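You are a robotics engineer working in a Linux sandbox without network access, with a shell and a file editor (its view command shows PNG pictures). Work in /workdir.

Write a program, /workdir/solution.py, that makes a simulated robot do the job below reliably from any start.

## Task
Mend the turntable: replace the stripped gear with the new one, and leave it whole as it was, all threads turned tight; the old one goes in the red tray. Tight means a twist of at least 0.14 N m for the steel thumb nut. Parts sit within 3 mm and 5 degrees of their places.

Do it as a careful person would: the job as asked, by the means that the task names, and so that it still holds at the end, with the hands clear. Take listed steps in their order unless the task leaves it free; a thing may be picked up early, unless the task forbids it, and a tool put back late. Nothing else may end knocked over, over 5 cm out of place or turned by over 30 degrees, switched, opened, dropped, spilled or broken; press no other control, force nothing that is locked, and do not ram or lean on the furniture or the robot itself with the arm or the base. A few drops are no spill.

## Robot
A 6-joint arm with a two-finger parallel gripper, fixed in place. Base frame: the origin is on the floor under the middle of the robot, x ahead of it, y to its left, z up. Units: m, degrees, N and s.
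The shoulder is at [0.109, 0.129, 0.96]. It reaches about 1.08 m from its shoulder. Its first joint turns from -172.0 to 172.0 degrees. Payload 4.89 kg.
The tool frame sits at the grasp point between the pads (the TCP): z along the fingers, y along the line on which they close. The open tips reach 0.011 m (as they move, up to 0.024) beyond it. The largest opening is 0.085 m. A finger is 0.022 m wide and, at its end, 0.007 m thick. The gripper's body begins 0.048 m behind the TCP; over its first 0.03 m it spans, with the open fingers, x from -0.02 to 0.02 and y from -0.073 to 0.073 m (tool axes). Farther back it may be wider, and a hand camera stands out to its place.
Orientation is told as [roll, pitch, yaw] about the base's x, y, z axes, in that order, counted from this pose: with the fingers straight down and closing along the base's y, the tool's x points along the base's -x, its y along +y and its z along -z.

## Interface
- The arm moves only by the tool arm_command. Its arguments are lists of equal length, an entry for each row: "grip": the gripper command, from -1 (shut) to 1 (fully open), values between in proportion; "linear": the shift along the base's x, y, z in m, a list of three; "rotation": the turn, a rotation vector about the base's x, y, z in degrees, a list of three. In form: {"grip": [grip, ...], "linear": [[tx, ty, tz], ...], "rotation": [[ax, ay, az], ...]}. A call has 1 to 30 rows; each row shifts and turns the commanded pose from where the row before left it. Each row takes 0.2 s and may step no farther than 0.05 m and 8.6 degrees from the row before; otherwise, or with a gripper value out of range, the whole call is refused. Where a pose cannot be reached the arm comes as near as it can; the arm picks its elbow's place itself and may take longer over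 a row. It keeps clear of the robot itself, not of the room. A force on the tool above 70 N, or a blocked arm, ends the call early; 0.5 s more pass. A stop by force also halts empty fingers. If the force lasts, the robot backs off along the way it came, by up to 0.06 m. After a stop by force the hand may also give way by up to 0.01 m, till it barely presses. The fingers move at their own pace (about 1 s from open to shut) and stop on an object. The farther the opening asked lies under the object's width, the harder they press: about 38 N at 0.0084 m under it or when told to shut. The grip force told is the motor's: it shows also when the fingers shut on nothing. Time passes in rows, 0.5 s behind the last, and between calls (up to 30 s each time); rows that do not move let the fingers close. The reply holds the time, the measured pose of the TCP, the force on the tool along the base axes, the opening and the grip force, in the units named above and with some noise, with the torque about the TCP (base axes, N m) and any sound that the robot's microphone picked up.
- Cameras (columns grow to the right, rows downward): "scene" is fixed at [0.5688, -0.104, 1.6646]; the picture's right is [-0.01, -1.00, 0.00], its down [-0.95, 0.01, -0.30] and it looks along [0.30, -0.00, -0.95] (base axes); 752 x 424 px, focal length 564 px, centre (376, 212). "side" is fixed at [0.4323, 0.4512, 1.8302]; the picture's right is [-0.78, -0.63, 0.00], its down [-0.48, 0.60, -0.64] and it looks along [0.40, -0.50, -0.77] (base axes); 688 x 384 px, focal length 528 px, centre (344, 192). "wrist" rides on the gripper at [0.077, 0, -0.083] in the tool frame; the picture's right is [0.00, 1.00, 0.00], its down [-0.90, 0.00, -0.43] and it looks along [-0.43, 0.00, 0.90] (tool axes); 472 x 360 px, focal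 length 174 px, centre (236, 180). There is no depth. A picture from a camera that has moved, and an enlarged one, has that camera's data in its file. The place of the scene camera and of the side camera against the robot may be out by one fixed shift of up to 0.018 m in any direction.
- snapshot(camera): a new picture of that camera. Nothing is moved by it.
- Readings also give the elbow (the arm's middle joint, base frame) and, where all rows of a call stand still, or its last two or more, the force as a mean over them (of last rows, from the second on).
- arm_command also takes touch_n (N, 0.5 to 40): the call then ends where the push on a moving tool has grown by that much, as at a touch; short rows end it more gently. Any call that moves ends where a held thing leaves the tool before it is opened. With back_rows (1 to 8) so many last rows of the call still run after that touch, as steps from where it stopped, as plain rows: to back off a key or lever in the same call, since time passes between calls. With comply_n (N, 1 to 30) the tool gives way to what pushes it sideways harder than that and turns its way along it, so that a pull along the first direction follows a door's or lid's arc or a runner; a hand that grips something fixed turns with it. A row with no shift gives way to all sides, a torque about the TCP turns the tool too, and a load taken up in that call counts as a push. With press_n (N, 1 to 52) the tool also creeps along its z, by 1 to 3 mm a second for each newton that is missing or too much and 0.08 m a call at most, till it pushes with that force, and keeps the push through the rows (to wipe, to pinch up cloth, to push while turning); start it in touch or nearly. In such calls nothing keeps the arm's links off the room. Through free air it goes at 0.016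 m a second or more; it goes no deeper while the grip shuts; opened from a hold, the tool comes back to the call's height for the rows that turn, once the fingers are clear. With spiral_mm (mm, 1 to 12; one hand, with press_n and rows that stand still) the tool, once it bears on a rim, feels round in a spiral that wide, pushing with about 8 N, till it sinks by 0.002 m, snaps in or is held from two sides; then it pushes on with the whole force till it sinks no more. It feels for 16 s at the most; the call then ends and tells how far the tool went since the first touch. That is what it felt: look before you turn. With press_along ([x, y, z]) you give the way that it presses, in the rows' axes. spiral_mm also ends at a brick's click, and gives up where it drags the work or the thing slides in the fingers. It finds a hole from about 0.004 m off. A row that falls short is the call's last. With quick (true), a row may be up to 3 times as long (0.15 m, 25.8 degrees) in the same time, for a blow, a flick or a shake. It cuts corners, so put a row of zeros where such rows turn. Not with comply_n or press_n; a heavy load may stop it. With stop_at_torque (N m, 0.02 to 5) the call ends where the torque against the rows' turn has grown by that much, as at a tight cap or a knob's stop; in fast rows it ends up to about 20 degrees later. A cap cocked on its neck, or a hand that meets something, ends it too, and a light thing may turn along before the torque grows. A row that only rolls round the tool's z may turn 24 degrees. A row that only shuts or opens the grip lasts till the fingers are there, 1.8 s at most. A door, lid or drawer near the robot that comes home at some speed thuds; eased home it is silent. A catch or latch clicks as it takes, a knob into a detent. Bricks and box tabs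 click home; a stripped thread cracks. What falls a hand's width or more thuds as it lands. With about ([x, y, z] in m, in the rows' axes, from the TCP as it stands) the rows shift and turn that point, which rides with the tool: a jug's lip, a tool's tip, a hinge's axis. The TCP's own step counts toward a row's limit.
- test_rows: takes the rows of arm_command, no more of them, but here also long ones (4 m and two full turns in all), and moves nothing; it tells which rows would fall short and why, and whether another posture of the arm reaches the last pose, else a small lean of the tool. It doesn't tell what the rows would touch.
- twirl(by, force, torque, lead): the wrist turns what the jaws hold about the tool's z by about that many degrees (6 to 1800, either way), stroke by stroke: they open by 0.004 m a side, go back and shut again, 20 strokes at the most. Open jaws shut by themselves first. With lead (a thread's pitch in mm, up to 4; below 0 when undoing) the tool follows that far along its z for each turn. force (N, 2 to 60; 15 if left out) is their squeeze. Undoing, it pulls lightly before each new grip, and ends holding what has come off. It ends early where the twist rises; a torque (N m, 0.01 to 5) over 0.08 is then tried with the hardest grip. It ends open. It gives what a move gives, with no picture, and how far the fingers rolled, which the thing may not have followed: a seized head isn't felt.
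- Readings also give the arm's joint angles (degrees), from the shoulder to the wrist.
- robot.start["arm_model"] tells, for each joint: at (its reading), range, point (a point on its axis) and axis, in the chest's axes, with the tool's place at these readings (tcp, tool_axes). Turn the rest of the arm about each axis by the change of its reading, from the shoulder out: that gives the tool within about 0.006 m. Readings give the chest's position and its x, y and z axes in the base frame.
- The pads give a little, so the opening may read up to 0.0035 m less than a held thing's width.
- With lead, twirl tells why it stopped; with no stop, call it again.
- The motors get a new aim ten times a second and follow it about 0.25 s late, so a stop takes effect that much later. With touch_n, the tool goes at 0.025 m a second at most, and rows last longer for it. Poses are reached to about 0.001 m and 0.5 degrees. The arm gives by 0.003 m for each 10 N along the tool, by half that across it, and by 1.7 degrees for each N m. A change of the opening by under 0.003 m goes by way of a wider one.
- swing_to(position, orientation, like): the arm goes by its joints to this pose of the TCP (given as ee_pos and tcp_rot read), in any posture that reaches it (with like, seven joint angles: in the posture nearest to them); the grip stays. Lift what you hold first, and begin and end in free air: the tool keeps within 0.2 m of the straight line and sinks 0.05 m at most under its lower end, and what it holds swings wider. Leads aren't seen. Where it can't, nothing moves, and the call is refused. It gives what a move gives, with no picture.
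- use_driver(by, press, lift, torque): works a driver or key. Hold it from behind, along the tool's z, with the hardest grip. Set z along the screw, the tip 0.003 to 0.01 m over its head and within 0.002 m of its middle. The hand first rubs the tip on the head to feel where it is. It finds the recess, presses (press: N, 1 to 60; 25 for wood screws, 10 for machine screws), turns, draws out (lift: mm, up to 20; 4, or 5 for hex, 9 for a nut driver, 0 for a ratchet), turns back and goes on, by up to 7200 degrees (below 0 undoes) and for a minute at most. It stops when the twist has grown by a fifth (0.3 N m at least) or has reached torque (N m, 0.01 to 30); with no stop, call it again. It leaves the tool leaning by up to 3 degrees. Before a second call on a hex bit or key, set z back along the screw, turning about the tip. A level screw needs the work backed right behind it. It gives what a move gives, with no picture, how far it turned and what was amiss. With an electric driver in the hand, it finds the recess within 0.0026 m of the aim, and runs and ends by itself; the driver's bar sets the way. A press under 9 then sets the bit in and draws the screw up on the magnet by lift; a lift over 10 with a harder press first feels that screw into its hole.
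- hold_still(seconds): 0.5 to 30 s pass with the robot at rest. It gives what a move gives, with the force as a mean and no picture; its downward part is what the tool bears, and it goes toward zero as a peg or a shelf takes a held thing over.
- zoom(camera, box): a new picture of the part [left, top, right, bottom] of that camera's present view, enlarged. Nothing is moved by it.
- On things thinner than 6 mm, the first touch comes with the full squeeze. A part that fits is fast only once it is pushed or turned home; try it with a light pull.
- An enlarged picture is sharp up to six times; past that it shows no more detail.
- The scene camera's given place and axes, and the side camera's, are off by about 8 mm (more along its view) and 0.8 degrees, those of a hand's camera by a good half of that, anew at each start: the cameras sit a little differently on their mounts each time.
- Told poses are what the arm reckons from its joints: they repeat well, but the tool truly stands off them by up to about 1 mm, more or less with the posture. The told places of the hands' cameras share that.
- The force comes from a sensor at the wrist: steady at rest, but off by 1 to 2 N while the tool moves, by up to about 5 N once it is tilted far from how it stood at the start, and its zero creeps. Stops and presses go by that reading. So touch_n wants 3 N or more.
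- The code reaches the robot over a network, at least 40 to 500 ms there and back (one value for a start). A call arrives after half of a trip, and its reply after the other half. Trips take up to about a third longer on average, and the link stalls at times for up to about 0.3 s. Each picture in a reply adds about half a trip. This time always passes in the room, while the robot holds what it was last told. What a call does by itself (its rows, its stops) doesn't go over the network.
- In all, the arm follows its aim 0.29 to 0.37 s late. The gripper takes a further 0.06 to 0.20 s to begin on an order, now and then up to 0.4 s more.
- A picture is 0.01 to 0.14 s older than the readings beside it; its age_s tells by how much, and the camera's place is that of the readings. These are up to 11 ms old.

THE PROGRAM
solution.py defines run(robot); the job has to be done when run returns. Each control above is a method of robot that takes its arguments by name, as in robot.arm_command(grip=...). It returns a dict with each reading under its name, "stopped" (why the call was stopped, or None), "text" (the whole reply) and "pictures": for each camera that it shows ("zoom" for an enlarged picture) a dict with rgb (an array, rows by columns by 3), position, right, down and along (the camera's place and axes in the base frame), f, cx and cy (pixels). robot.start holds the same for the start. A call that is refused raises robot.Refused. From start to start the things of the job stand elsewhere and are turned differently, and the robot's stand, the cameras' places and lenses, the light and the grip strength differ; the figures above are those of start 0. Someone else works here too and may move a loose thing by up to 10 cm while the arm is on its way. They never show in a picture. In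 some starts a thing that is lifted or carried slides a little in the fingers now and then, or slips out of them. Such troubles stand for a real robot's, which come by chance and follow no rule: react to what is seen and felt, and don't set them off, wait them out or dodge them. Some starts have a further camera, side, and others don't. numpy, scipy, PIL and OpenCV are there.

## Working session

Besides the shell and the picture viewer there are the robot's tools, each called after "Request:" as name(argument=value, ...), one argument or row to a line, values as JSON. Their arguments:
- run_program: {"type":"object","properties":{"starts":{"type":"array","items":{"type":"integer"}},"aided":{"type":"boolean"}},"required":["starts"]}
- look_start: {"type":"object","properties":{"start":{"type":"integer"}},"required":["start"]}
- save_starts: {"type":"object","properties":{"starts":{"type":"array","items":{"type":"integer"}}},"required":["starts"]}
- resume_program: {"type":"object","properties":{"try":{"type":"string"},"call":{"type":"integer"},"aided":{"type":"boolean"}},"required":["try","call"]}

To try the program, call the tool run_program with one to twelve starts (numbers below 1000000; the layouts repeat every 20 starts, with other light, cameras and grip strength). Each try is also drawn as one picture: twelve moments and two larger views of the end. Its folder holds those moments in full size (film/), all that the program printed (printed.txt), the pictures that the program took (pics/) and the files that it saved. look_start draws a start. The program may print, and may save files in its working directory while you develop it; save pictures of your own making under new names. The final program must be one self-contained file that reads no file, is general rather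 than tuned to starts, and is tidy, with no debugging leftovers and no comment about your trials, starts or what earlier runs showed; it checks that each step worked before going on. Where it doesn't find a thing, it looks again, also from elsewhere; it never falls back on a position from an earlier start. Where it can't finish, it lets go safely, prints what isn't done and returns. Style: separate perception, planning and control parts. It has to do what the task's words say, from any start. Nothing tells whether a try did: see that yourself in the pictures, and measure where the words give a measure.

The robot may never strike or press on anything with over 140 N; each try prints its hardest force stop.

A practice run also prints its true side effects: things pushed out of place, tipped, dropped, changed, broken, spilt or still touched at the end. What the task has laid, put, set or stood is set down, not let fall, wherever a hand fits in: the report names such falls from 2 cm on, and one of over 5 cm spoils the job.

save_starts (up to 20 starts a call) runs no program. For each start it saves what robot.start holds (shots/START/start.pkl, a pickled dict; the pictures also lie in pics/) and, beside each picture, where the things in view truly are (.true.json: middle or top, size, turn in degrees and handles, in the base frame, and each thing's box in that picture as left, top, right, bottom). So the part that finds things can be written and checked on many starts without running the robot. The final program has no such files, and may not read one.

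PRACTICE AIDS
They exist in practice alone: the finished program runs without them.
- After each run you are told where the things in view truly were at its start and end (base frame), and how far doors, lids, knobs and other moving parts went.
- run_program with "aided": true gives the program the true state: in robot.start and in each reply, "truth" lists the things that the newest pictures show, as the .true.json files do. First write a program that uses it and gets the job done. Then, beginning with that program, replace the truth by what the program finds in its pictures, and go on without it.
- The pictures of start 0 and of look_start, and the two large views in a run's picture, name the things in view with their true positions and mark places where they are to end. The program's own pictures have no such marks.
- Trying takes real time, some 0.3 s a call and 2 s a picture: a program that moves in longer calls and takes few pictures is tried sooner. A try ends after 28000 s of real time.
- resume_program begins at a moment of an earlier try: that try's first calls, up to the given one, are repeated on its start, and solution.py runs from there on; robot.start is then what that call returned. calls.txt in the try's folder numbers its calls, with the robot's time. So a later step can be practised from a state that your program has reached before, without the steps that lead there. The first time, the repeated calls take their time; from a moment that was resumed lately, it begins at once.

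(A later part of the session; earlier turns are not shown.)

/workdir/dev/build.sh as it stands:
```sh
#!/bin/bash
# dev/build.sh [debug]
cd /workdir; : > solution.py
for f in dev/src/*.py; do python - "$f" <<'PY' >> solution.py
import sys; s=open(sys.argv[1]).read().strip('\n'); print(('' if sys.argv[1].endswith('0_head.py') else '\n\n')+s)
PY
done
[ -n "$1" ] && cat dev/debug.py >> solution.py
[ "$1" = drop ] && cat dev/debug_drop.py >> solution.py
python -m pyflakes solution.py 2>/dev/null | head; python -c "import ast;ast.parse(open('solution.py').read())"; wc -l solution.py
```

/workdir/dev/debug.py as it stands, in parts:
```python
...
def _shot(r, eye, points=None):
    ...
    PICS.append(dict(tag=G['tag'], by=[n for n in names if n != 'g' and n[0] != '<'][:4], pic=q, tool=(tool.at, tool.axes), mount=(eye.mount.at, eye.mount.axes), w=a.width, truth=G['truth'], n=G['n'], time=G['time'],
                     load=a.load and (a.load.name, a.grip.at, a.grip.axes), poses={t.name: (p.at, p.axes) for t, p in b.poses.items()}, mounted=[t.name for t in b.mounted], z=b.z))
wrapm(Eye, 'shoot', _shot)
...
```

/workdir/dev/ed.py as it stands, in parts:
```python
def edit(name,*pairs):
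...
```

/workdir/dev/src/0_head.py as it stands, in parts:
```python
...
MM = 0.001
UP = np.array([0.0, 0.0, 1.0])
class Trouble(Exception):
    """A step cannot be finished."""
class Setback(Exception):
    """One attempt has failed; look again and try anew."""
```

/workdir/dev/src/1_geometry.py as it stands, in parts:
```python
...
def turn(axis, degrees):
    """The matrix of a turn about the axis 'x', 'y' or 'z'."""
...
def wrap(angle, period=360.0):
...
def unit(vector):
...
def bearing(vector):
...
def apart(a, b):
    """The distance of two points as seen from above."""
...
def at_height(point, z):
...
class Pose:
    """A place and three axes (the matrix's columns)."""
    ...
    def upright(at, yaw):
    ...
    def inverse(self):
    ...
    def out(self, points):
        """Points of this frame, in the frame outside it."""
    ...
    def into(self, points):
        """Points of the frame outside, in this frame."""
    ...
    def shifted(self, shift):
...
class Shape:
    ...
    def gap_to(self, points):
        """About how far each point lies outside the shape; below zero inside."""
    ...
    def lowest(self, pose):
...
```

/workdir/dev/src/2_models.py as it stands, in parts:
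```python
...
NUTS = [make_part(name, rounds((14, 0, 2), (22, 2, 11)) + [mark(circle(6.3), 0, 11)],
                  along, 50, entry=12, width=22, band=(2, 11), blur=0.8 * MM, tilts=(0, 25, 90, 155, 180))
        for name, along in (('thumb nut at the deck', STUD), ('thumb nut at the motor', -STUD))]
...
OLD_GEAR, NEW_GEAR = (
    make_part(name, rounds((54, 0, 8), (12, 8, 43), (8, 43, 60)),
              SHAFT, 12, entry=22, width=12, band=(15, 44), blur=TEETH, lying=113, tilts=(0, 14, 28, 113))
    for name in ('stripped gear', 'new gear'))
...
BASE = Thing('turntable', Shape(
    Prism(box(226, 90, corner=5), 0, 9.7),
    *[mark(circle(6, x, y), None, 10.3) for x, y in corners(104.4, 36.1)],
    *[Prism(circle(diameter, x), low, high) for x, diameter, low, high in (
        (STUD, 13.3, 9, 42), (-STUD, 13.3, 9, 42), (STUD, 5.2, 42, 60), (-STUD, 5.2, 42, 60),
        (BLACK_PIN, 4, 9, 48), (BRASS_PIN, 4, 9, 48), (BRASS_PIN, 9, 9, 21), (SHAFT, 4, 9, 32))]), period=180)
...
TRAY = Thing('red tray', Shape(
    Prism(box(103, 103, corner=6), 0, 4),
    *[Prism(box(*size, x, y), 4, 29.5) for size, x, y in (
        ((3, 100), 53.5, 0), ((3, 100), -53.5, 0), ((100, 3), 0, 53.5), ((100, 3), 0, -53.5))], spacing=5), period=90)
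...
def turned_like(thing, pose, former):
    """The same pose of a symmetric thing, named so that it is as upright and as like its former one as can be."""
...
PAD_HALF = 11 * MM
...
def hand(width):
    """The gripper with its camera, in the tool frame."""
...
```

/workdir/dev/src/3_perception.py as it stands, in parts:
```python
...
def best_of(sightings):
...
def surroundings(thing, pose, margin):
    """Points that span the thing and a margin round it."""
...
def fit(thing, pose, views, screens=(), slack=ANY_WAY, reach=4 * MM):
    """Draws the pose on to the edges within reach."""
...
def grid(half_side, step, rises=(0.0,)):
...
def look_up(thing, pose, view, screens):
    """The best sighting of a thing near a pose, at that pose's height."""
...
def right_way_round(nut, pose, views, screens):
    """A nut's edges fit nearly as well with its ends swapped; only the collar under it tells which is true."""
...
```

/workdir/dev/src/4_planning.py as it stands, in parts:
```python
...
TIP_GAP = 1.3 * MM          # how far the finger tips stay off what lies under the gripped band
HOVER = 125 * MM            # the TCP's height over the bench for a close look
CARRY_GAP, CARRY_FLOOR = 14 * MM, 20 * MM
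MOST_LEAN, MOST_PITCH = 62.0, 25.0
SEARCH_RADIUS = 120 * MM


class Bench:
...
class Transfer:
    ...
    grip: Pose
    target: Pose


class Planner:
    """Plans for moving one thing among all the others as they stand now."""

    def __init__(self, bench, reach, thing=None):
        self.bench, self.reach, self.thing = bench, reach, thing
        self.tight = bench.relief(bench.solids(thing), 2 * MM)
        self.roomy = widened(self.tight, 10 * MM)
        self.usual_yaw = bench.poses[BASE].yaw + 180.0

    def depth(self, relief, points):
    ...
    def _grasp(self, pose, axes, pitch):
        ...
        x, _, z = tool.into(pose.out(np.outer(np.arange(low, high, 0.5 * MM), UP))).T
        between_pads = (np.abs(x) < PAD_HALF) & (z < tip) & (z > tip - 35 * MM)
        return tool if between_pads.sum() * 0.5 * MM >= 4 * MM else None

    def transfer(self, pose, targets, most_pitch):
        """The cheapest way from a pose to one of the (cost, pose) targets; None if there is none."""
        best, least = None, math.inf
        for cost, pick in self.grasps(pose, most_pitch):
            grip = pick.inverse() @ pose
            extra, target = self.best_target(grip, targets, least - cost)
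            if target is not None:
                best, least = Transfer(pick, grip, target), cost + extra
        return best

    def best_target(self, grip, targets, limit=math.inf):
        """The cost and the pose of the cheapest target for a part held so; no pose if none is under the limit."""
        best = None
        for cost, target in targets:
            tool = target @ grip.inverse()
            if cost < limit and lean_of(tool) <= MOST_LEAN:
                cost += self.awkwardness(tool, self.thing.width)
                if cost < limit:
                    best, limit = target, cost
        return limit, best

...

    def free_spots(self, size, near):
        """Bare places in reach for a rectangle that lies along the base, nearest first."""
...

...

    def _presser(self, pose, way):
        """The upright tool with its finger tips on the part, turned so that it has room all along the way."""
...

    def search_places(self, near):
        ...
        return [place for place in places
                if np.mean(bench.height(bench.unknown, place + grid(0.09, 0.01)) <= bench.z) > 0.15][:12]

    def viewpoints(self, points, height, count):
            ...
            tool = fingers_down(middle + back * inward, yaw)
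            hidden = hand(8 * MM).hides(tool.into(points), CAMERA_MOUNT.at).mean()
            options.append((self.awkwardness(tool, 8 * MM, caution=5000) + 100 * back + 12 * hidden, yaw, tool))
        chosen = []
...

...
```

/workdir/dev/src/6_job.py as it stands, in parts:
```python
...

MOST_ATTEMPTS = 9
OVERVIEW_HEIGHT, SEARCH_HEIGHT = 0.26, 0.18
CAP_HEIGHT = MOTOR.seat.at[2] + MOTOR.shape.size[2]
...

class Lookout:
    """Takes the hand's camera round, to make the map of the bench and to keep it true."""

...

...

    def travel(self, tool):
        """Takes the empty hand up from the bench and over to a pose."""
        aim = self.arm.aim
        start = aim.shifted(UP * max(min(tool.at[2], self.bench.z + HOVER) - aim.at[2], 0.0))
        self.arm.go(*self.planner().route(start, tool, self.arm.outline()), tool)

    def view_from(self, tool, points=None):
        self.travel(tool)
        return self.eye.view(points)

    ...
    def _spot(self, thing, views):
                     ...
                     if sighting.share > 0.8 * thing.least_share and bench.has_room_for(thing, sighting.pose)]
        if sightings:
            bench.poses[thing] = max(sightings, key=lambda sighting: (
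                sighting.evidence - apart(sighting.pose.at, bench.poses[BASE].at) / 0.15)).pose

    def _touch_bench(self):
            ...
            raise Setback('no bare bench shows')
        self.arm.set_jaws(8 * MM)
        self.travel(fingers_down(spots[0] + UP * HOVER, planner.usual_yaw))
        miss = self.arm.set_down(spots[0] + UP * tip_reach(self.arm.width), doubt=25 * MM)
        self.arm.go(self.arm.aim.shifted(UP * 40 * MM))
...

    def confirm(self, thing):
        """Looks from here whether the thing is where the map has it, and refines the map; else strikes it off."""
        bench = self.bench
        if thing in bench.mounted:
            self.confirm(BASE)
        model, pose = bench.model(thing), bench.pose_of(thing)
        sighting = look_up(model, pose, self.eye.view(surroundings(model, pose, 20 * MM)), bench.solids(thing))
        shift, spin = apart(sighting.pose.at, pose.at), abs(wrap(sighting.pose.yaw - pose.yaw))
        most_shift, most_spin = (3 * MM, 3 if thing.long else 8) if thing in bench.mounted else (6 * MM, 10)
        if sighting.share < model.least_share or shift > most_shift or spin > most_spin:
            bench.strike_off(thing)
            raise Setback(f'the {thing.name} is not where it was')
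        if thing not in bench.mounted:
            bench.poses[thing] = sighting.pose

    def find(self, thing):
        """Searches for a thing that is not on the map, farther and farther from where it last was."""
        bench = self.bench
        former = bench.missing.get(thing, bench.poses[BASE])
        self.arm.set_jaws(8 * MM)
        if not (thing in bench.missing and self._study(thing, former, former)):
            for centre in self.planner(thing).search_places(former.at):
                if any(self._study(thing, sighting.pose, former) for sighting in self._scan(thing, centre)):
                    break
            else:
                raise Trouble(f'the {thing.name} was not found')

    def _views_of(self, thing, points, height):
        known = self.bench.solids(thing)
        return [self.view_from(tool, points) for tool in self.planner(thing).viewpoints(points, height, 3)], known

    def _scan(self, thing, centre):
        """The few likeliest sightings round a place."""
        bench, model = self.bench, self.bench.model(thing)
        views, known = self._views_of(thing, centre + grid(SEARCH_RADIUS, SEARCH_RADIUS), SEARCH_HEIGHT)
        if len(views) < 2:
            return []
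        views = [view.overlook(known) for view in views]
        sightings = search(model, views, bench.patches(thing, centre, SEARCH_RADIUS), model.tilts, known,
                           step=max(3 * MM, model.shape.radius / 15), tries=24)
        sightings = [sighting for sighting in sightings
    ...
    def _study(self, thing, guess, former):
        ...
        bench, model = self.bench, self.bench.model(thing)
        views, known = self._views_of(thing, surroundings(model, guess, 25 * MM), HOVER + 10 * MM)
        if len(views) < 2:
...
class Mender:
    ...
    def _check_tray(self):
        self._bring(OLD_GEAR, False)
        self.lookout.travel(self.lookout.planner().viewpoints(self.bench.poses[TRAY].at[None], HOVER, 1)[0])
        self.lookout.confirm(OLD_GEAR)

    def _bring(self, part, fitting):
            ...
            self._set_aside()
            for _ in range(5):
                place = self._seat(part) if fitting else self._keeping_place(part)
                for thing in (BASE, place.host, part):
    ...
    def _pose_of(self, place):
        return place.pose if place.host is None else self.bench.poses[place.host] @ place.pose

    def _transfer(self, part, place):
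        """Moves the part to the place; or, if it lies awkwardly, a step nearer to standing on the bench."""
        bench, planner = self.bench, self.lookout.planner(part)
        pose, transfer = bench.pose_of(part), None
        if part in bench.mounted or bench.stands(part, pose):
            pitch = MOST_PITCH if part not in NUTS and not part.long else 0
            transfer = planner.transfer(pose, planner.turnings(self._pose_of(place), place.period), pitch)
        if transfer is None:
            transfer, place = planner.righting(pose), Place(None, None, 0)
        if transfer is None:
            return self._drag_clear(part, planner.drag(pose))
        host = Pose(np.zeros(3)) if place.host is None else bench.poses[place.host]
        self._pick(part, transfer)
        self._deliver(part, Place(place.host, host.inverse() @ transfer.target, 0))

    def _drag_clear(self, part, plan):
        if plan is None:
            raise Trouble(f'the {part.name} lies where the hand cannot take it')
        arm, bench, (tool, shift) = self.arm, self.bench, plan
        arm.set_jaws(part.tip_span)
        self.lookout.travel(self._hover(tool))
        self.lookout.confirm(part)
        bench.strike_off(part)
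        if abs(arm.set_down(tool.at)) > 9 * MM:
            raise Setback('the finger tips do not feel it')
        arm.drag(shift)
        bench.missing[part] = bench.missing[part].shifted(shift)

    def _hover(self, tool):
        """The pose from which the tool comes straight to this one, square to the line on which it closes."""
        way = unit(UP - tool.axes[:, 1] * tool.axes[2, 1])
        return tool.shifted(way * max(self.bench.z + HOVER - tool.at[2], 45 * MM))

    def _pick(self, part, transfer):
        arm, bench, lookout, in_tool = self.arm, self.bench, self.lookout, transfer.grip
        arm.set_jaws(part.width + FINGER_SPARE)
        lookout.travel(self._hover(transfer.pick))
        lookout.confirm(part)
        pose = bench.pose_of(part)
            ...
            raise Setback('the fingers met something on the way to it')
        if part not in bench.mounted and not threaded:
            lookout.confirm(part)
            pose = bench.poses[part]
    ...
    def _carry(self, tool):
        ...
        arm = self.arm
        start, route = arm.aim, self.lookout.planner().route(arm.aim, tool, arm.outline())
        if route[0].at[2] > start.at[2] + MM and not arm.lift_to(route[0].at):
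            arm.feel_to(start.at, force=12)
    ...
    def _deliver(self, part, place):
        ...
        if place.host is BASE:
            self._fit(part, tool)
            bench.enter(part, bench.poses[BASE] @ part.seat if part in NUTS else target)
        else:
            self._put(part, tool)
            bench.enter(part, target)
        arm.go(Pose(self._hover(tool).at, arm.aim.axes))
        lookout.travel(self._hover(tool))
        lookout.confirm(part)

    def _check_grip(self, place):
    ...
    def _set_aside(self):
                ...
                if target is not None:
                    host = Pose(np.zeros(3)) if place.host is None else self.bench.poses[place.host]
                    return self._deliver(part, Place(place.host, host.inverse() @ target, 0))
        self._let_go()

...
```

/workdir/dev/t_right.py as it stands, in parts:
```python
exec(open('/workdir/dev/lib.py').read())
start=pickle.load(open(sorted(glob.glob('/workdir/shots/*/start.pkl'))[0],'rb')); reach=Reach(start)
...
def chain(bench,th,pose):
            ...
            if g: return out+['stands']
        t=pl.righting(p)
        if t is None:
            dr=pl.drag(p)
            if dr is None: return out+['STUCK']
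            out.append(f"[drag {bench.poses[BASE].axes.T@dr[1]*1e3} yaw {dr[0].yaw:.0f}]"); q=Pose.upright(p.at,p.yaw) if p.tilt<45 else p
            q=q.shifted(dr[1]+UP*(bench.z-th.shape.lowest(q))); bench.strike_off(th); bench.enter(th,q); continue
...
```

```bash
cd /workdir; python - <<'E'
import sys,re; sys.path.insert(0,'/workdir/dev'); from ed import edit
p='/workdir/dev/src/4_planning.py'; s=open(p).read()
a=s.index("    def free_spots(self"); b=s.index("    def _presser(self")
s=s[:a]+'''    def free_spots(self, size, near, sparing=()):
        """Bare places in reach for a rectangle that lies along the base, nearest first."""
        bench, base = self.bench, self.bench.poses[BASE]
        taken = np.maximum(self.taken, bench.relief(sparing, 12 * MM))
        along, across = (np.linspace(-side / 2, side / 2, math.ceil(side / (8 * MM)) + 1) for side in size)
        footprint = np.array(list(itertools.product(along, across, [0.0]))) @ base.axes.T
        spots = at_height(base.at, bench.z) + grid(0.42, 10 * MM) @ base.axes.T
        spots = spots[np.all(bench.height(taken, spots[:, None] + footprint) <= bench.z + MM, axis=1)]
        spots = [spot for spot in spots if self.reach.wrist(fingers_down(spot + UP * 0.17, self.usual_yaw)) is not None]
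        return sorted(spots, key=lambda spot: apart(spot, near))

    def parking_place(self, near):
        """An upright place with room for the part and the fingers round it; if it can be, none kept for another."""
        size = self.thing.shape.size[:2]
        kept = [(part.shape, pose) for part, pose in self.bench.reserved.items() if part is not self.thing]
        spots = self.free_spots(size + (10 * MM, 50 * MM), near, kept) or self.free_spots(size + (0, 30 * MM), near)
        if not spots:
            raise Trouble(f'there is no free place on the bench for the {self.thing.name}')
        return Pose(spots[0], self.bench.poses[BASE].axes)

    def remedy(self, pose):
        """A transfer or a drag that brings a fallen or hemmed-in part a step nearer to standing free; else None."""
        part = self.thing
        if pose.tilt < 45:
            places = self.turnings(self.parking_place(pose.at), 180 if part.long else 0)
            return self.transfer(pose, places, MOST_PITCH) or self._drag(pose) or self.transfer(pose, places, MOST_LEAN)
        if part.long:
            return None
        spots = self._scattered(self.free_spots((25 * MM, 25 * MM), pose.out(part.shape.middle)))
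        return self._turn_over(pose, spots) or self._lay_ready(pose, spots) or self._drag(pose)

    def _turn_over(self, pose, spots):
        """Stands a lying part up, or lays one that is upside down on its side."""
        targets = self._restings(pose, spots, range(0, 360, 30), 0.0 if pose.tilt < 135 else self.thing.lying)
        return self.transfer(pose, [(10 * apart(spot, pose.at), target) for spot, target in targets], 180)

    def _lay_ready(self, pose, spots):
        """Moves the part, lying as it is, to where the hand has the most room to turn it over."""
        flipped, targets = pose.tilt >= 135, []
        yaws = [0] if flipped else range(-135, 180, 45)
        for spot, target in self._restings(pose, spots, yaws, 180.0 if flipped else self.thing.lying):
            next_step = self._turn_over(target, [spot])
            if next_step:
                targets += [(3 * next_step.cost + cost, turned) for cost, turned in
                            self.turnings(target, 30 if flipped else 360)]
        return self.transfer(pose, sorted(targets, key=lambda target: target[0]), 180)

    def _restings(self, pose, spots, yaws, tilt):
        """The (spot, pose) where the part has room, tilted toward a yaw and turned about its axis as it is now."""
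        shape = self.thing.shape
        own = (turn('z', bearing(pose.axes[:, 2])) @ turn('y', pose.tilt)).T @ pose.axes
        for spot, yaw in itertools.product(spots, yaws):
            origin = Pose(np.zeros(3), turn('z', yaw) @ turn('y', tilt) @ own)
            target = origin.shifted(spot - at_height(origin.out(shape.middle), shape.lowest(origin)))
            if self.bench.height(self.taken, target.out(shape.corners)).max() <= self.bench.z + MM:
                yield spot, target

    @staticmethod
    def _scattered(spots, spacing=40 * MM, most=30):
        chosen = []
        for spot in spots:
            if len(chosen) < most and all(apart(spot, other) > spacing for other in chosen):
                chosen.append(spot)
        return chosen

    def _drag(self, pose):
        """The shortest clear slide over the bench to where the part can be gripped."""
        part, bench = self.thing, self.bench
        relief, points = np.maximum(self.tight, bench.unknown), pose.out(part.shape.points)
        points = points[bench.height(relief, points) < points[:, 2] + 2 * MM]
        flat, most_pitch = (Pose.upright(pose.at, pose.yaw), 0) if pose.tilt < 45 else (pose, 180)
        flat = flat.shifted(UP * (bench.z - part.shape.lowest(flat)))
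        for distance, heading in itertools.product(np.arange(25, 170, 15) * MM, self.usual_yaw + np.arange(0, 360, 15)):
            shift = distance * turn('z', heading)[:, 0]
            way = np.linspace(np.zeros(3), shift, math.ceil(distance / (4 * MM)))
            nearly = flat.shifted(0.65 * shift)
            if (self.depth(relief, np.vstack(way[:, None] + points)) < 2 * MM
                    and self.depth(self.tight, nearly.out(part.shape.points)) < MM
                    and all(self.grasps(end, most_pitch) for end in (nearly, flat.shifted(shift)))):
                tool = self._presser(pose, way[::3])
                if tool is not None:
                    return Drag(tool, shift)
        return None

'''+s[b:]
open(p,'w').write(s)
edit('4_planning.py',
("""    target: Pose


class Planner""","""    target: Pose
    cost: float


@dataclass
class Drag:
    \"\"\"A way to slide a part over the bench: where the tool presses on it, and the shift.\"\"\"
    tool: Pose
    shift: np.ndarray


class Planner"""),
("""        self.tight = bench.relief(bench.solids(thing), 2 * MM)
        self.roomy = widened(self.tight, 10 * MM)
        self.usual_yaw = bench.poses[BASE].yaw + 180.0
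""","""        astray = [(other.shape, pose) for other, pose in bench.missing.items() if other is not thing]
        self.tight = bench.relief(bench.solids(thing) + astray, 2 * MM)
        self.usual_yaw = bench.poses[BASE].yaw + 180.0

    @functools.cached_property
    def roomy(self):
        return widened(self.tight, 10 * MM)

    @functools.cached_property
    def taken(self):
        return np.maximum(self.roomy, widened(self.bench.unknown, 22 * MM))
"""),
("""        between_pads = (np.abs(x) < PAD_HALF) & (z < tip) & (z > tip - 35 * MM)
        return tool if between_pads.sum() * 0.5 * MM >= 4 * MM else None
""","""        between_pads = (np.abs(x) < PAD_HALF - PAD_EDGE) & (z < tip - PAD_EDGE) & (z > tip - 35 * MM)
        return tool if between_pads.sum() * 0.5 * MM >= 3 * MM else None
"""),
("""HOVER = 125""","""PAD_EDGE = 1.5 * MM         # the rim of a pad, which is not counted on to hold
HOVER = 125"""),
("""        best, least = None, math.inf
        for cost, pick in self.grasps(pose, most_pitch):
            grip = pick.inverse() @ pose
            extra, target = self.best_target(grip, targets, least - cost)
            if target is not None:
                best, least = Transfer(pick, grip, target), cost + extra
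        return best
""","""        best = None
        for cost, pick in self.grasps(pose, most_pitch) if targets else ():
            grip = pick.inverse() @ pose
            extra, target = self.best_target(grip, targets, best.cost - cost if best else math.inf)
            if target is not None:
                best = Transfer(pick, grip, target, cost + extra)
        return best
"""))

p='/workdir/dev/src/6_job.py'; s=open(p).read()
a=s.index("    def confirm(self, thing)"); b=s.index("    def _scan(self")
s=s[:a]+'''    def confirm(self, thing):
        """Looks from here whether the thing is where the map has it, and refines the map; else strikes it off."""
        bench = self.bench
        if thing in bench.mounted:
            self.confirm(BASE)
        model, pose = bench.model(thing), bench.pose_of(thing)
        view = self.eye.view(surroundings(model, pose, 20 * MM))
        sighting = look_up(model, pose, view, bench.solids(thing))
        shift, spin = apart(sighting.pose.at, pose.at), abs(wrap(sighting.pose.yaw - pose.yaw))
        most_shift, most_spin = (3 * MM, 3 if thing.long else 8) if thing in bench.mounted else (6 * MM, 10)
        if sighting.share < model.least_share or shift > most_shift or spin > most_spin:
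            bench.strike_off(thing)
            raise Setback(f'the {thing.name} is not where it was')
        from_above = unit(view.camera.at - pose.at)[2] > math.cos(math.radians(50))
        if thing not in bench.mounted and from_above:
            bench.poses[thing] = sighting.pose

    def find(self, thing):
        """Searches for a thing that is not on the map, then checks those beside it, which it may have knocked."""
        bench = self.bench
        if not self._search(thing, MOST_STRETCHES):
            raise Trouble(f'the {thing.name} was not found')
        points = bench.pose_of(thing).out(thing.shape.points)
        for other, pose in list(bench.poses.items()):
            if other is not thing and other.shape.gap_to(pose.into(points)).min() < 50 * MM:
                with contextlib.suppress(Setback):
                    self.inspect(other)
                if bench.lacks(other) and not self._search(other, 1):
                    bench.enter(other, pose)

    def inspect(self, thing):
        """Goes over a thing to confirm it."""
        model = self.bench.model(thing)
        points = self.bench.pose_of(thing).out(model.shape.corners)
        for tool in self.planner().viewpoints(points, close_height(model), 1):
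            self.travel(tool, PEEPING_WIDTH)
            self.confirm(thing)

    def _search(self, thing, stretches):
        """Looks where the thing last was, then in so many stretches of bench, farther and farther from there."""
        former = self.bench.missing.get(thing, self.bench.poses[BASE])
        if thing in self.bench.missing and self._study(thing, former, former):
            return True
        return any(self._study(thing, sighting.pose, former)
                   for centre in self.planner(thing).search_places(former.at)[:stretches]
                   for sighting in self._scan(thing, centre))

    def _views_of(self, thing, points, height):
        tools = self.planner(thing).viewpoints(points, height, 3)
        return [self.view_from(tool, points, PEEPING_WIDTH) for tool in tools], self.bench.solids(thing)

'''+s[b:]
a=s.index("    def _transfer(self"); b=s.index("    def _hover(self")
s=s[:a]+'''    def _transfer(self, part, place):
        """Moves the part to the place, and looks whether it stays there."""
        bench, planner = self.bench, self.lookout.planner(part)
        pose, transfer = bench.pose_of(part), None
        if part in bench.mounted or bench.stands(part, pose):
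            pitch = MOST_PITCH if part not in NUTS and not part.long else 0
            transfer = planner.transfer(pose, planner.turnings(self._pose_of(place), place.period), pitch)
        if transfer is None:
            return self._remedy(part, planner.remedy(pose))
        place = self._place_on(place.host, transfer.target)
        self._pick(part, transfer)
        tool = self._deliver(part, place)
        bench.enter(part, bench.poses[BASE] @ part.seat if place.host is BASE else self._pose_of(place))
        self.lookout.travel(self._hover(tool))
        self.lookout.confirm(part)

    def _remedy(self, part, plan):
        """Brings a part that lies awkwardly a step nearer to standing free; it then has to be found anew."""
        arm, bench = self.arm, self.bench
        if plan is None:
            raise Trouble(f'the {part.name} lies where the hand cannot take it')
        if isinstance(plan, Transfer):
            self._pick(part, plan)
            self._deliver(part, self._place_on(None, plan.target))
            return
        self.lookout.travel(self._hover(plan.tool), part.tip_span)
        self.lookout.confirm(part)
        bench.strike_off(part)
        if abs(arm.set_down(plan.tool.at)) > 9 * MM:
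            raise Setback('the finger tips do not feel it')
        arm.drag(plan.shift)
        bench.missing[part] = bench.missing[part].shifted(plan.shift)

'''+s[b:]
open(p,'w').write(s)
edit('6_job.py',
("""MOST_ATTEMPTS = 9
""","""MOST_ATTEMPTS, MOST_MOVES, MOST_STRETCHES = 9, 7, 12
"""),
("for _ in range(5):\n                place","for _ in range(MOST_MOVES):\n                place"),
("""class Lookout:""","""def close_height(thing):
    \"\"\"The TCP's height for a close look; the fingers clear the thing even if it has landed on the base.\"\"\"
    return HOVER + max(10 * MM, thing.shape.size[2] - 30 * MM)


class Lookout:"""),
("""    def travel(self, tool):
        \"\"\"Takes the empty hand up from the bench and over to a pose.\"\"\"
        aim = self.arm.aim
        start = aim.shifted(UP * max(min(tool.at[2], self.bench.z + HOVER) - aim.at[2], 0.0))
        self.arm.go(*self.planner().route(start, tool, self.arm.outline()), tool)

    def view_from(self, tool, points=None):
        self.travel(tool)
""","""    def travel(self, tool, opening=None):
        \"\"\"Takes the empty hand up from the bench, and only then changes its opening and goes over to a pose.\"\"\"
        arm = self.arm
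        rise = min(tool.at[2], self.bench.z + HOVER) - arm.aim.at[2]
        if rise > 5 * MM:
            arm.go(arm.aim.shifted(UP * rise))
        if opening is not None:
            arm.set_jaws(opening)
        arm.go(*self.planner().route(arm.aim, tool, arm.outline()), tool)

    def view_from(self, tool, points=None, opening=None):
        self.travel(tool, opening)
"""),
("""        self.arm.set_jaws(8 * MM)
        self.travel(fingers_down(spots[0] + UP * HOVER, planner.usual_yaw))
""","""        self.travel(fingers_down(spots[0] + UP * HOVER, planner.usual_yaw), PEEPING_WIDTH)
"""),
("surroundings(model, guess, 25 * MM), HOVER + 10 * MM)","surroundings(model, guess, 25 * MM), close_height(model))"),
("""        if sightings:
            bench.enter(thing, turned_like(thing, best_of(sightings).pose, former))
        return bool(sightings)
""","""        if not sightings:
            return False
        pose = best_of(sightings).pose
        if thing in NUTS:
            pose = fit(thing, right_way_round(thing, pose, views, known), views, known).pose
        bench.enter(thing, turned_like(thing, pose, former))
        return True
"""),
("""        self.lookout.travel(self.lookout.planner().viewpoints(self.bench.poses[TRAY].at[None], HOVER, 1)[0])
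        self.lookout.confirm(OLD_GEAR)
""","""        self.lookout.inspect(OLD_GEAR)
"""),
("""        return place.pose if place.host is None else self.bench.poses[place.host] @ place.pose
""","""        return place.pose if place.host is None else self.bench.poses[place.host] @ place.pose

    def _place_on(self, host, pose):
        return Place(host, pose if host is None else self.bench.poses[host].inverse() @ pose, 0)
"""),
("""        arm.set_jaws(part.width + FINGER_SPARE)
        lookout.travel(self._hover(transfer.pick))
""","""        lookout.travel(self._hover(transfer.pick), part.width + FINGER_SPARE)
"""),
("""        if part not in bench.mounted and not threaded:
""","""        if part not in bench.mounted and not threaded and lean_of(tool) < MOST_PITCH + 1:
"""),
("self.lookout.planner().route(arm.aim, tool, arm.outline())\n        if route","self.lookout.planner(arm.load).route(arm.aim, tool, arm.outline())\n        if route"),
("""\"\"\"Takes the load to the place, fits it or sets it down there, and checks that it stays.\"\"\"""","""\"\"\"Takes the load to the place, fits it or sets it down, and lifts the hand; gives the tool's pose there.\"\"\""""),
("""            self._fit(part, tool)
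            bench.enter(part, bench.poses[BASE] @ part.seat if part in NUTS else target)
        else:
            self._put(part, tool)
            bench.enter(part, target)
        arm.go(Pose(self._hover(tool).at, arm.aim.axes))
        lookout.travel(self._hover(tool))
        lookout.confirm(part)
""","""            self._fit(part, tool)
        else:
            self._put(part, tool)
        arm.go(Pose(self._hover(tool).at, arm.aim.axes))
        return tool
"""),
("""                    host = Pose(np.zeros(3)) if place.host is None else self.bench.poses[place.host]
                    return self._deliver(part, Place(place.host, host.inverse() @ target, 0))
""","""                    self._deliver(part, self._place_on(place.host, target))
                    return
"""))
edit('4_planning.py',
("""SEARCH_RADIUS = 120 * MM
""","""SEARCH_RADIUS = 120 * MM
PEEPING_WIDTH = 8 * MM      # the opening at which the fingers hide little
"""),
("""hand(8 * MM).hides""","""hand(PEEPING_WIDTH).hides"""),
("""            options.append((self.awkwardness(tool, 8 * MM, caution=5000) + 100 * back + 12 * hidden, yaw, tool))""",
 """            options.append((self.awkwardness(tool, PEEPING_WIDTH, caution=5000) + 100 * back + 12 * hidden, yaw, tool))"""),
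(""" > 0.15][:12]""",""" > 0.15]"""))
edit('t_right.py',
("""        t=pl.righting(p)
        if t is None:
            dr=pl.drag(p)
            if dr is None: return out+['STUCK']
""","""        t=pl.remedy(p)
        if t is None: return out+['STUCK']
        if isinstance(t,Drag):
            dr=(t.tool,t.shift)
"""))
edit('debug.py',("mounted=[t.name for t in b.mounted], z=b.z))","mounted=[t.name for t in b.mounted], z=b.z,\n                     reserved={t.name: (p.at, p.axes) for t, p in b.reserved.items()}))"))
E
dev/build.sh drop
OMP_NUM_THREADS=1 timeout 560 python dev/t_right.py 2>&1 | grep -vE "tilt ([0-9]|[12][0-9]|3[0-9]) rel.*\] \[lean [0-9]+>[0-9]+ tilt>0 d[0-9]+\] stands" | cut -c1-200 | head -70
```

```text
1972 solution.py
start41 35 motor tilt 97 rel [-104.   68.   13.] [lean 18>20 tilt>95 d108] [lean 60>35 tilt>0 d15] stands 6s
start41 54 nutB tilt 91 rel [-60.  81.  11.] [lean 26>25 tilt>90 d45] [lean 30>60 tilt>0 d6] stands 5s
start41 75 brass tilt 179 rel [-28.  84.  10.] [lean 59>30 tilt>90 d65] [lean 55>35 tilt>0 d10] stands 2s
start44 17 deck tilt 1 rel [34. 79.  6.] [drag [21.65 12.5   0.  ] yaw -171] stands 1s
start44 63 plate tilt 5 rel [-7. 56. 20.] [drag [ 72.5  125.57   0.  ] yaw -11] stands 1s
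start44 72 brass tilt 90 rel [-21. 101.  17.] [lean 55>35 tilt>0 d62] stands 1s
start46 60 plate tilt 14 rel [-4. 52. 12.] [drag [35.   60.62  0.  ] yaw -178] stands 1s
start50 17 deck tilt 10 rel [37. 57. 13.] [drag [14.24 53.13  0.  ] yaw -24] stands 0s
start50 38 motor tilt 101 rel [-53.  59.  15.] [lean 41>60 tilt>0 d55] stands 1s
start43 17 deck tilt 180 rel [ 40. 120.   7.] STUCK 0s
start43 38 motor tilt 97 rel [-54. 122.  13.] [lean 57>40 tilt>0 d21] stands 1s
start45 69 brass tilt 180 rel [-65.  61.   9.] [lean 45>45 tilt>180 d133] [lean 60>30 tilt>90 d10] [lean 60>30 tilt>0 d10] stands 10s
start49 17 deck tilt 0 rel [36. 67.  5.] [drag [ 0. 25.  0.] yaw -0] stands 1s
start49 35 motor tilt 102 rel [-51.  58.  15.] [lean 2>5 tilt>95 d107] [lean 60>35 tilt>0 d18] stands 5s
start49 46 nutA tilt 89 rel [204.  82.  10.] [lean 24>25 tilt>90 d34] [lean 30>60 tilt>0 d6] stands 6s
start49 66 plate tilt 21 rel [-11.  51.  13.] STUCK 1s
start49 78 brass tilt 179 rel [ 22. 147.   9.] [lean 29>60 tilt>90 d12] [lean 60>30 tilt>0 d9] stands 4s
start51 17 deck tilt 0 rel [37. 82.  6.] [drag [24.15  6.47  0.  ] yaw -1] stands 1s
start51 35 motor tilt 97 rel [-48. 127.  14.] [lean 42>55 tilt>0 d13] stands 1s
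start51 63 plate tilt 0 rel [ 0. 86.  4.] [drag [21.65 12.5   0.  ] yaw 3] stands 1s
start55 38 motor tilt 116 rel [-49.  55.  20.] [lean 56>35 tilt>95 d117] [lean 60>35 tilt>0 d18] stands 8s
start55 57 nutB tilt 90 rel [-106.   69.   10.] [lean 15>15 tilt>90 d77] [lean 30>60 tilt>0 d6] stands 5s
start55 69 plate tilt 14 rel [ 7. 51. 19.] [drag [18.12 67.61  0.  ] yaw -175] stands 1s
```

```bash
cd /workdir && ls && ls dev dev/src && wc -l dev/src/* solution.py && cat dev/build.sh
```

```text
dev
pics
runs
shots
solution.py
start0
dev:
aided1.py
aided_drop.py
build.sh
cal_diag.py
cal_test.py
cal_test2.py
data.py
debug.py
debug_drop.py
drops0.pkl
drops1.pkl
ed.py
ex_common.py
lib.py
lib0.py
ll.sh
mounts.pkl
shifts.pkl
show.py
src
t_drops.py
t_mounts.py
t_right.py
t_shifts.py
umap.py

dev/src:
0_head.py
1_geometry.py
2_models.py
3_perception.py
4_planning.py
5_control.py
6_job.py
    34 dev/src/0_head.py
   189 dev/src/1_geometry.py
   150 dev/src/2_models.py
   349 dev/src/3_perception.py
   426 dev/src/4_planning.py
   260 dev/src/5_control.py
   460 dev/src/6_job.py
  1972 solution.py
  3840 total
#!/bin/bash
# dev/build.sh [debug]
cd /workdir; : > solution.py
for f in dev/src/*.py; do python - "$f" <<'PY' >> solution.py
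import sys; s=open(sys.argv[1]).read().strip('\n'); print(('' if sys.argv[1].endswith('0_head.py') else '\n\n')+s)
PY
done
[ -n "$1" ] && cat dev/debug.py >> solution.py
[ "$1" = drop ] && cat dev/debug_drop.py >> solution.py
python -m pyflakes solution.py 2>/dev/null | head; python -c "import ast;ast.parse(open('solution.py').read())"; wc -l solution.py
```

```bash
cd /workdir && cat dev/src/0_head* dev/src/1_*
```

```text
"""Mends the turntable: takes it apart, swaps the stripped gear, builds it up again.

Parts of this file:
  geometry    poses, and shapes made of prisms
  models      the turntable's parts, the things beside it, the hand
  perception  fits those shapes to the edges in pictures
  planning    free bench space, grasps and carrying paths
  control     moves of the arm, fitting by touch, turning nuts
  job         the order of work, its checks and its recoveries
"""
import contextlib
import functools
import itertools
import math
from dataclasses import dataclass

import cv2
import numpy as np
from scipy.ndimage import maximum_filter1d
from scipy.optimize import least_squares
from scipy.spatial.transform import Rotation

MM = 0.001
UP = np.array([0.0, 0.0, 1.0])


class Trouble(Exception):
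    """A step cannot be finished."""


class Setback(Exception):
    """One attempt has failed; look again and try anew."""


# ---------------------------------------------------------------- geometry

def turn(axis, degrees):
    """The matrix of a turn about the axis 'x', 'y' or 'z'."""
    return Rotation.from_euler(axis, degrees, degrees=True).as_matrix()


def turn_between(start, end):
    """The rotation vector, in degrees, that takes one set of axes to another."""
    return Rotation.from_matrix(end @ start.T).as_rotvec(degrees=True)


def wrap(angle, period=360.0):
    return (angle + period / 2) % period - period / 2


def unit(vector):
    return vector / np.maximum(np.linalg.norm(vector, axis=-1, keepdims=True), 1e-12)


def bearing(vector):
    return math.degrees(math.atan2(vector[1], vector[0]))


def apart(a, b):
    """The distance of two points as seen from above."""
    return math.hypot(a[0] - b[0], a[1] - b[1])


def angle_of(axes):
    return math.degrees(Rotation.from_matrix(axes).magnitude())


def at_height(point, z):
    return np.array([point[0], point[1], z])


class Pose:
    """A place and three axes (the matrix's columns)."""

    def __init__(self, at, axes=np.eye(3)):
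        self.at = np.asarray(at, float)
        self.axes = np.asarray(axes, float)

    @staticmethod
    def upright(at, yaw):
        return Pose(at, turn('z', yaw))

    def __matmul__(self, other):
        return Pose(self.out(other.at), self.axes @ other.axes)

    def inverse(self):
        return Pose(-self.at @ self.axes, self.axes.T)

    def out(self, points):
        """Points of this frame, in the frame outside it."""
        return np.asarray(points) @ self.axes.T + self.at

    def into(self, points):
        """Points of the frame outside, in this frame."""
        return (np.asarray(points) - self.at) @ self.axes

    def shifted(self, shift):
        return Pose(self.at + shift, self.axes)

    def moved(self, shift, spin):
        """Shifted, and turned by a rotation vector in degrees."""
        return Pose(self.at + shift, Rotation.from_rotvec(spin, degrees=True).as_matrix() @ self.axes)

    @property
    def yaw(self):
        return bearing(self.axes[:, 1]) - 90.0

    @property
    def tilt(self):
        return math.degrees(math.acos(np.clip(self.axes[2, 2], -1, 1)))


def circle(diameter, x=0.0, y=0.0):
    """A polygon, in mm, whose sides touch the circle at their middles."""
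    sides = 4 * int(np.clip(diameter / 5 + 2, 3, 10))
    angles = (np.arange(sides) + 0.5) * 2 * np.pi / sides
    radius = diameter / 2 / math.cos(np.pi / sides)
    return np.column_stack([x + radius * np.cos(angles), y + radius * np.sin(angles)])


def box(length, width, x=0.0, y=0.0, corner=0.0):
    """A rectangle, in mm; its corners are cut as if rounded with that radius."""
    a, b, cut = length / 2, width / 2, 0.586 * corner
    quarter = np.array([(a, b - cut), (a - cut, b)] if corner else [(a, b)])
    half = np.vstack([quarter, quarter[::-1] * (-1, 1)])
    return np.vstack([half, -half]) + (x, y)


@dataclass(frozen=True, eq=False)
class Prism:
    """A convex outline between two heights, in mm.

    A mark (a hole, a screw head, a rail) is only seen as lines on the faces named by 'low' and 'high'.
    """
    outline: np.ndarray
    low: float
    high: float
    mark: bool = False

    def moved(self, x, z):
        low, high = (None if level is None else level + z for level in (self.low, self.high))
        return Prism(self.outline + (x, 0.0), low, high, self.mark)


def mark(outline, low, high):
    return Prism(outline, low, high, mark=True)


class Shape:
    """A rigid thing made of prisms: its edges, what it hides and the room it takes."""

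    CREASE, MARK, CONTOUR = range(3)

    def __init__(self, *prisms, spacing=3.0):
        self.prisms, self.hulls = prisms, []
        edges, planes = [], []
        for prism in prisms:
            sides = np.roll(prism.outline, -1, axis=0) - prism.outline
            outward = np.column_stack([unit(sides)[:, 1], -unit(sides)[:, 0], np.zeros(len(sides))])
            edges += self._rim_edges(prism, sides, outward, spacing)
            if not prism.mark:
                edges += self._upright_edges(prism, outward, spacing)
                walls = np.column_stack([outward, np.sum(outward[:, :2] * prism.outline, axis=1) * MM])
                planes.append(np.vstack([walls, (0, 0, 1, prism.high * MM), (0, 0, -1, -prism.low * MM)]))
                self.hulls.append(np.array([(x, y, z) for x, y in prism.outline for z in (prism.low, prism.high)]) * MM)
        points, steps, self.face_a, self.face_b, self.kind = (np.array(column) for column in zip(*edges))
        self.points, self.steps = points * MM, steps * MM
        self.planes = np.vstack(planes)
        self.first_planes = np.cumsum([0] + [len(group) for group in planes[:-1]])
        self.corners = np.vstack(self.hulls)
        self.middle = (self.corners.min(0) + self.corners.max(0)) / 2
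        self.size = np.ptp(self.corners, axis=0)
        self.radius = np.linalg.norm(self.corners - self.middle, axis=1).max()

    def _rim_edges(self, prism, sides, outward, spacing):
        edges = []
        for start, side, normal in zip(prism.outline, sides, outward):
            count = max(1, round(np.linalg.norm(side) / spacing))
            for share, (z, cap) in itertools.product((np.arange(count) + 0.5) / count,
                                                     ((prism.low, -UP), (prism.high, UP))):
                if z is not None:
                    edges.append((np.r_[start + share * side, z], np.r_[side / count, 0.0], cap, normal,
                                  self.MARK if prism.mark else self.CREASE))
        return edges

    def _upright_edges(self, prism, outward, spacing):
        count = max(1, round((prism.high - prism.low) / spacing))
        step = (prism.high - prism.low) / count
        return [(np.r_[corner, prism.low + (k + 0.5) * step], UP * step, before, after, self.CONTOUR)
                for corner, before, after in zip(prism.outline, np.roll(outward, 1, axis=0), outward)
                for k in range(count)]

    def seen_from(self, eye):
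        """The indices of the edge points that show from a point of the shape's frame."""
        rays = unit(eye - self.points)
        a, b = np.sum(rays * self.face_a, axis=1), np.sum(rays * self.face_b, axis=1)
        facing = np.choose(self.kind, [(a > 0) | (b > 0.1), a > 0.25, a * b < 0])
        facing = np.flatnonzero(facing)
        return facing[~self.hides(self.points[facing], eye)]

    def hides(self, points, eye):
        """Whether the shape lies between each point and the eye."""
        normals = self.planes[:, :3].T
        outside = points @ normals - self.planes[:, 3] + 0.3 * MM
        climb = (eye - points) @ normals
        crossing = -outside / np.where(np.abs(climb) < 1e-12, 1e-12, climb)
        inward = climb < -1e-12
        enter = np.maximum.reduceat(np.where(inward, crossing, 0.0), self.first_planes, axis=1)
        leave = np.minimum.reduceat(np.where(inward, 1.0, crossing), self.first_planes, axis=1)
        return np.any(np.maximum(enter, 0.0) < leave, axis=1)

    def gap_to(self, points):
        """About how far each point lies outside the shape; below zero inside."""
        outside = points @ self.planes[:, :3].T - self.planes[:, 3]
        return np.maximum.reduceat(outside, self.first_planes, axis=1).min(axis=1)

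    def lowest(self, pose):
        return pose.out(self.corners)[:, 2].min()

    def highest(self, pose):
        return pose.out(self.corners)[:, 2].max()
```

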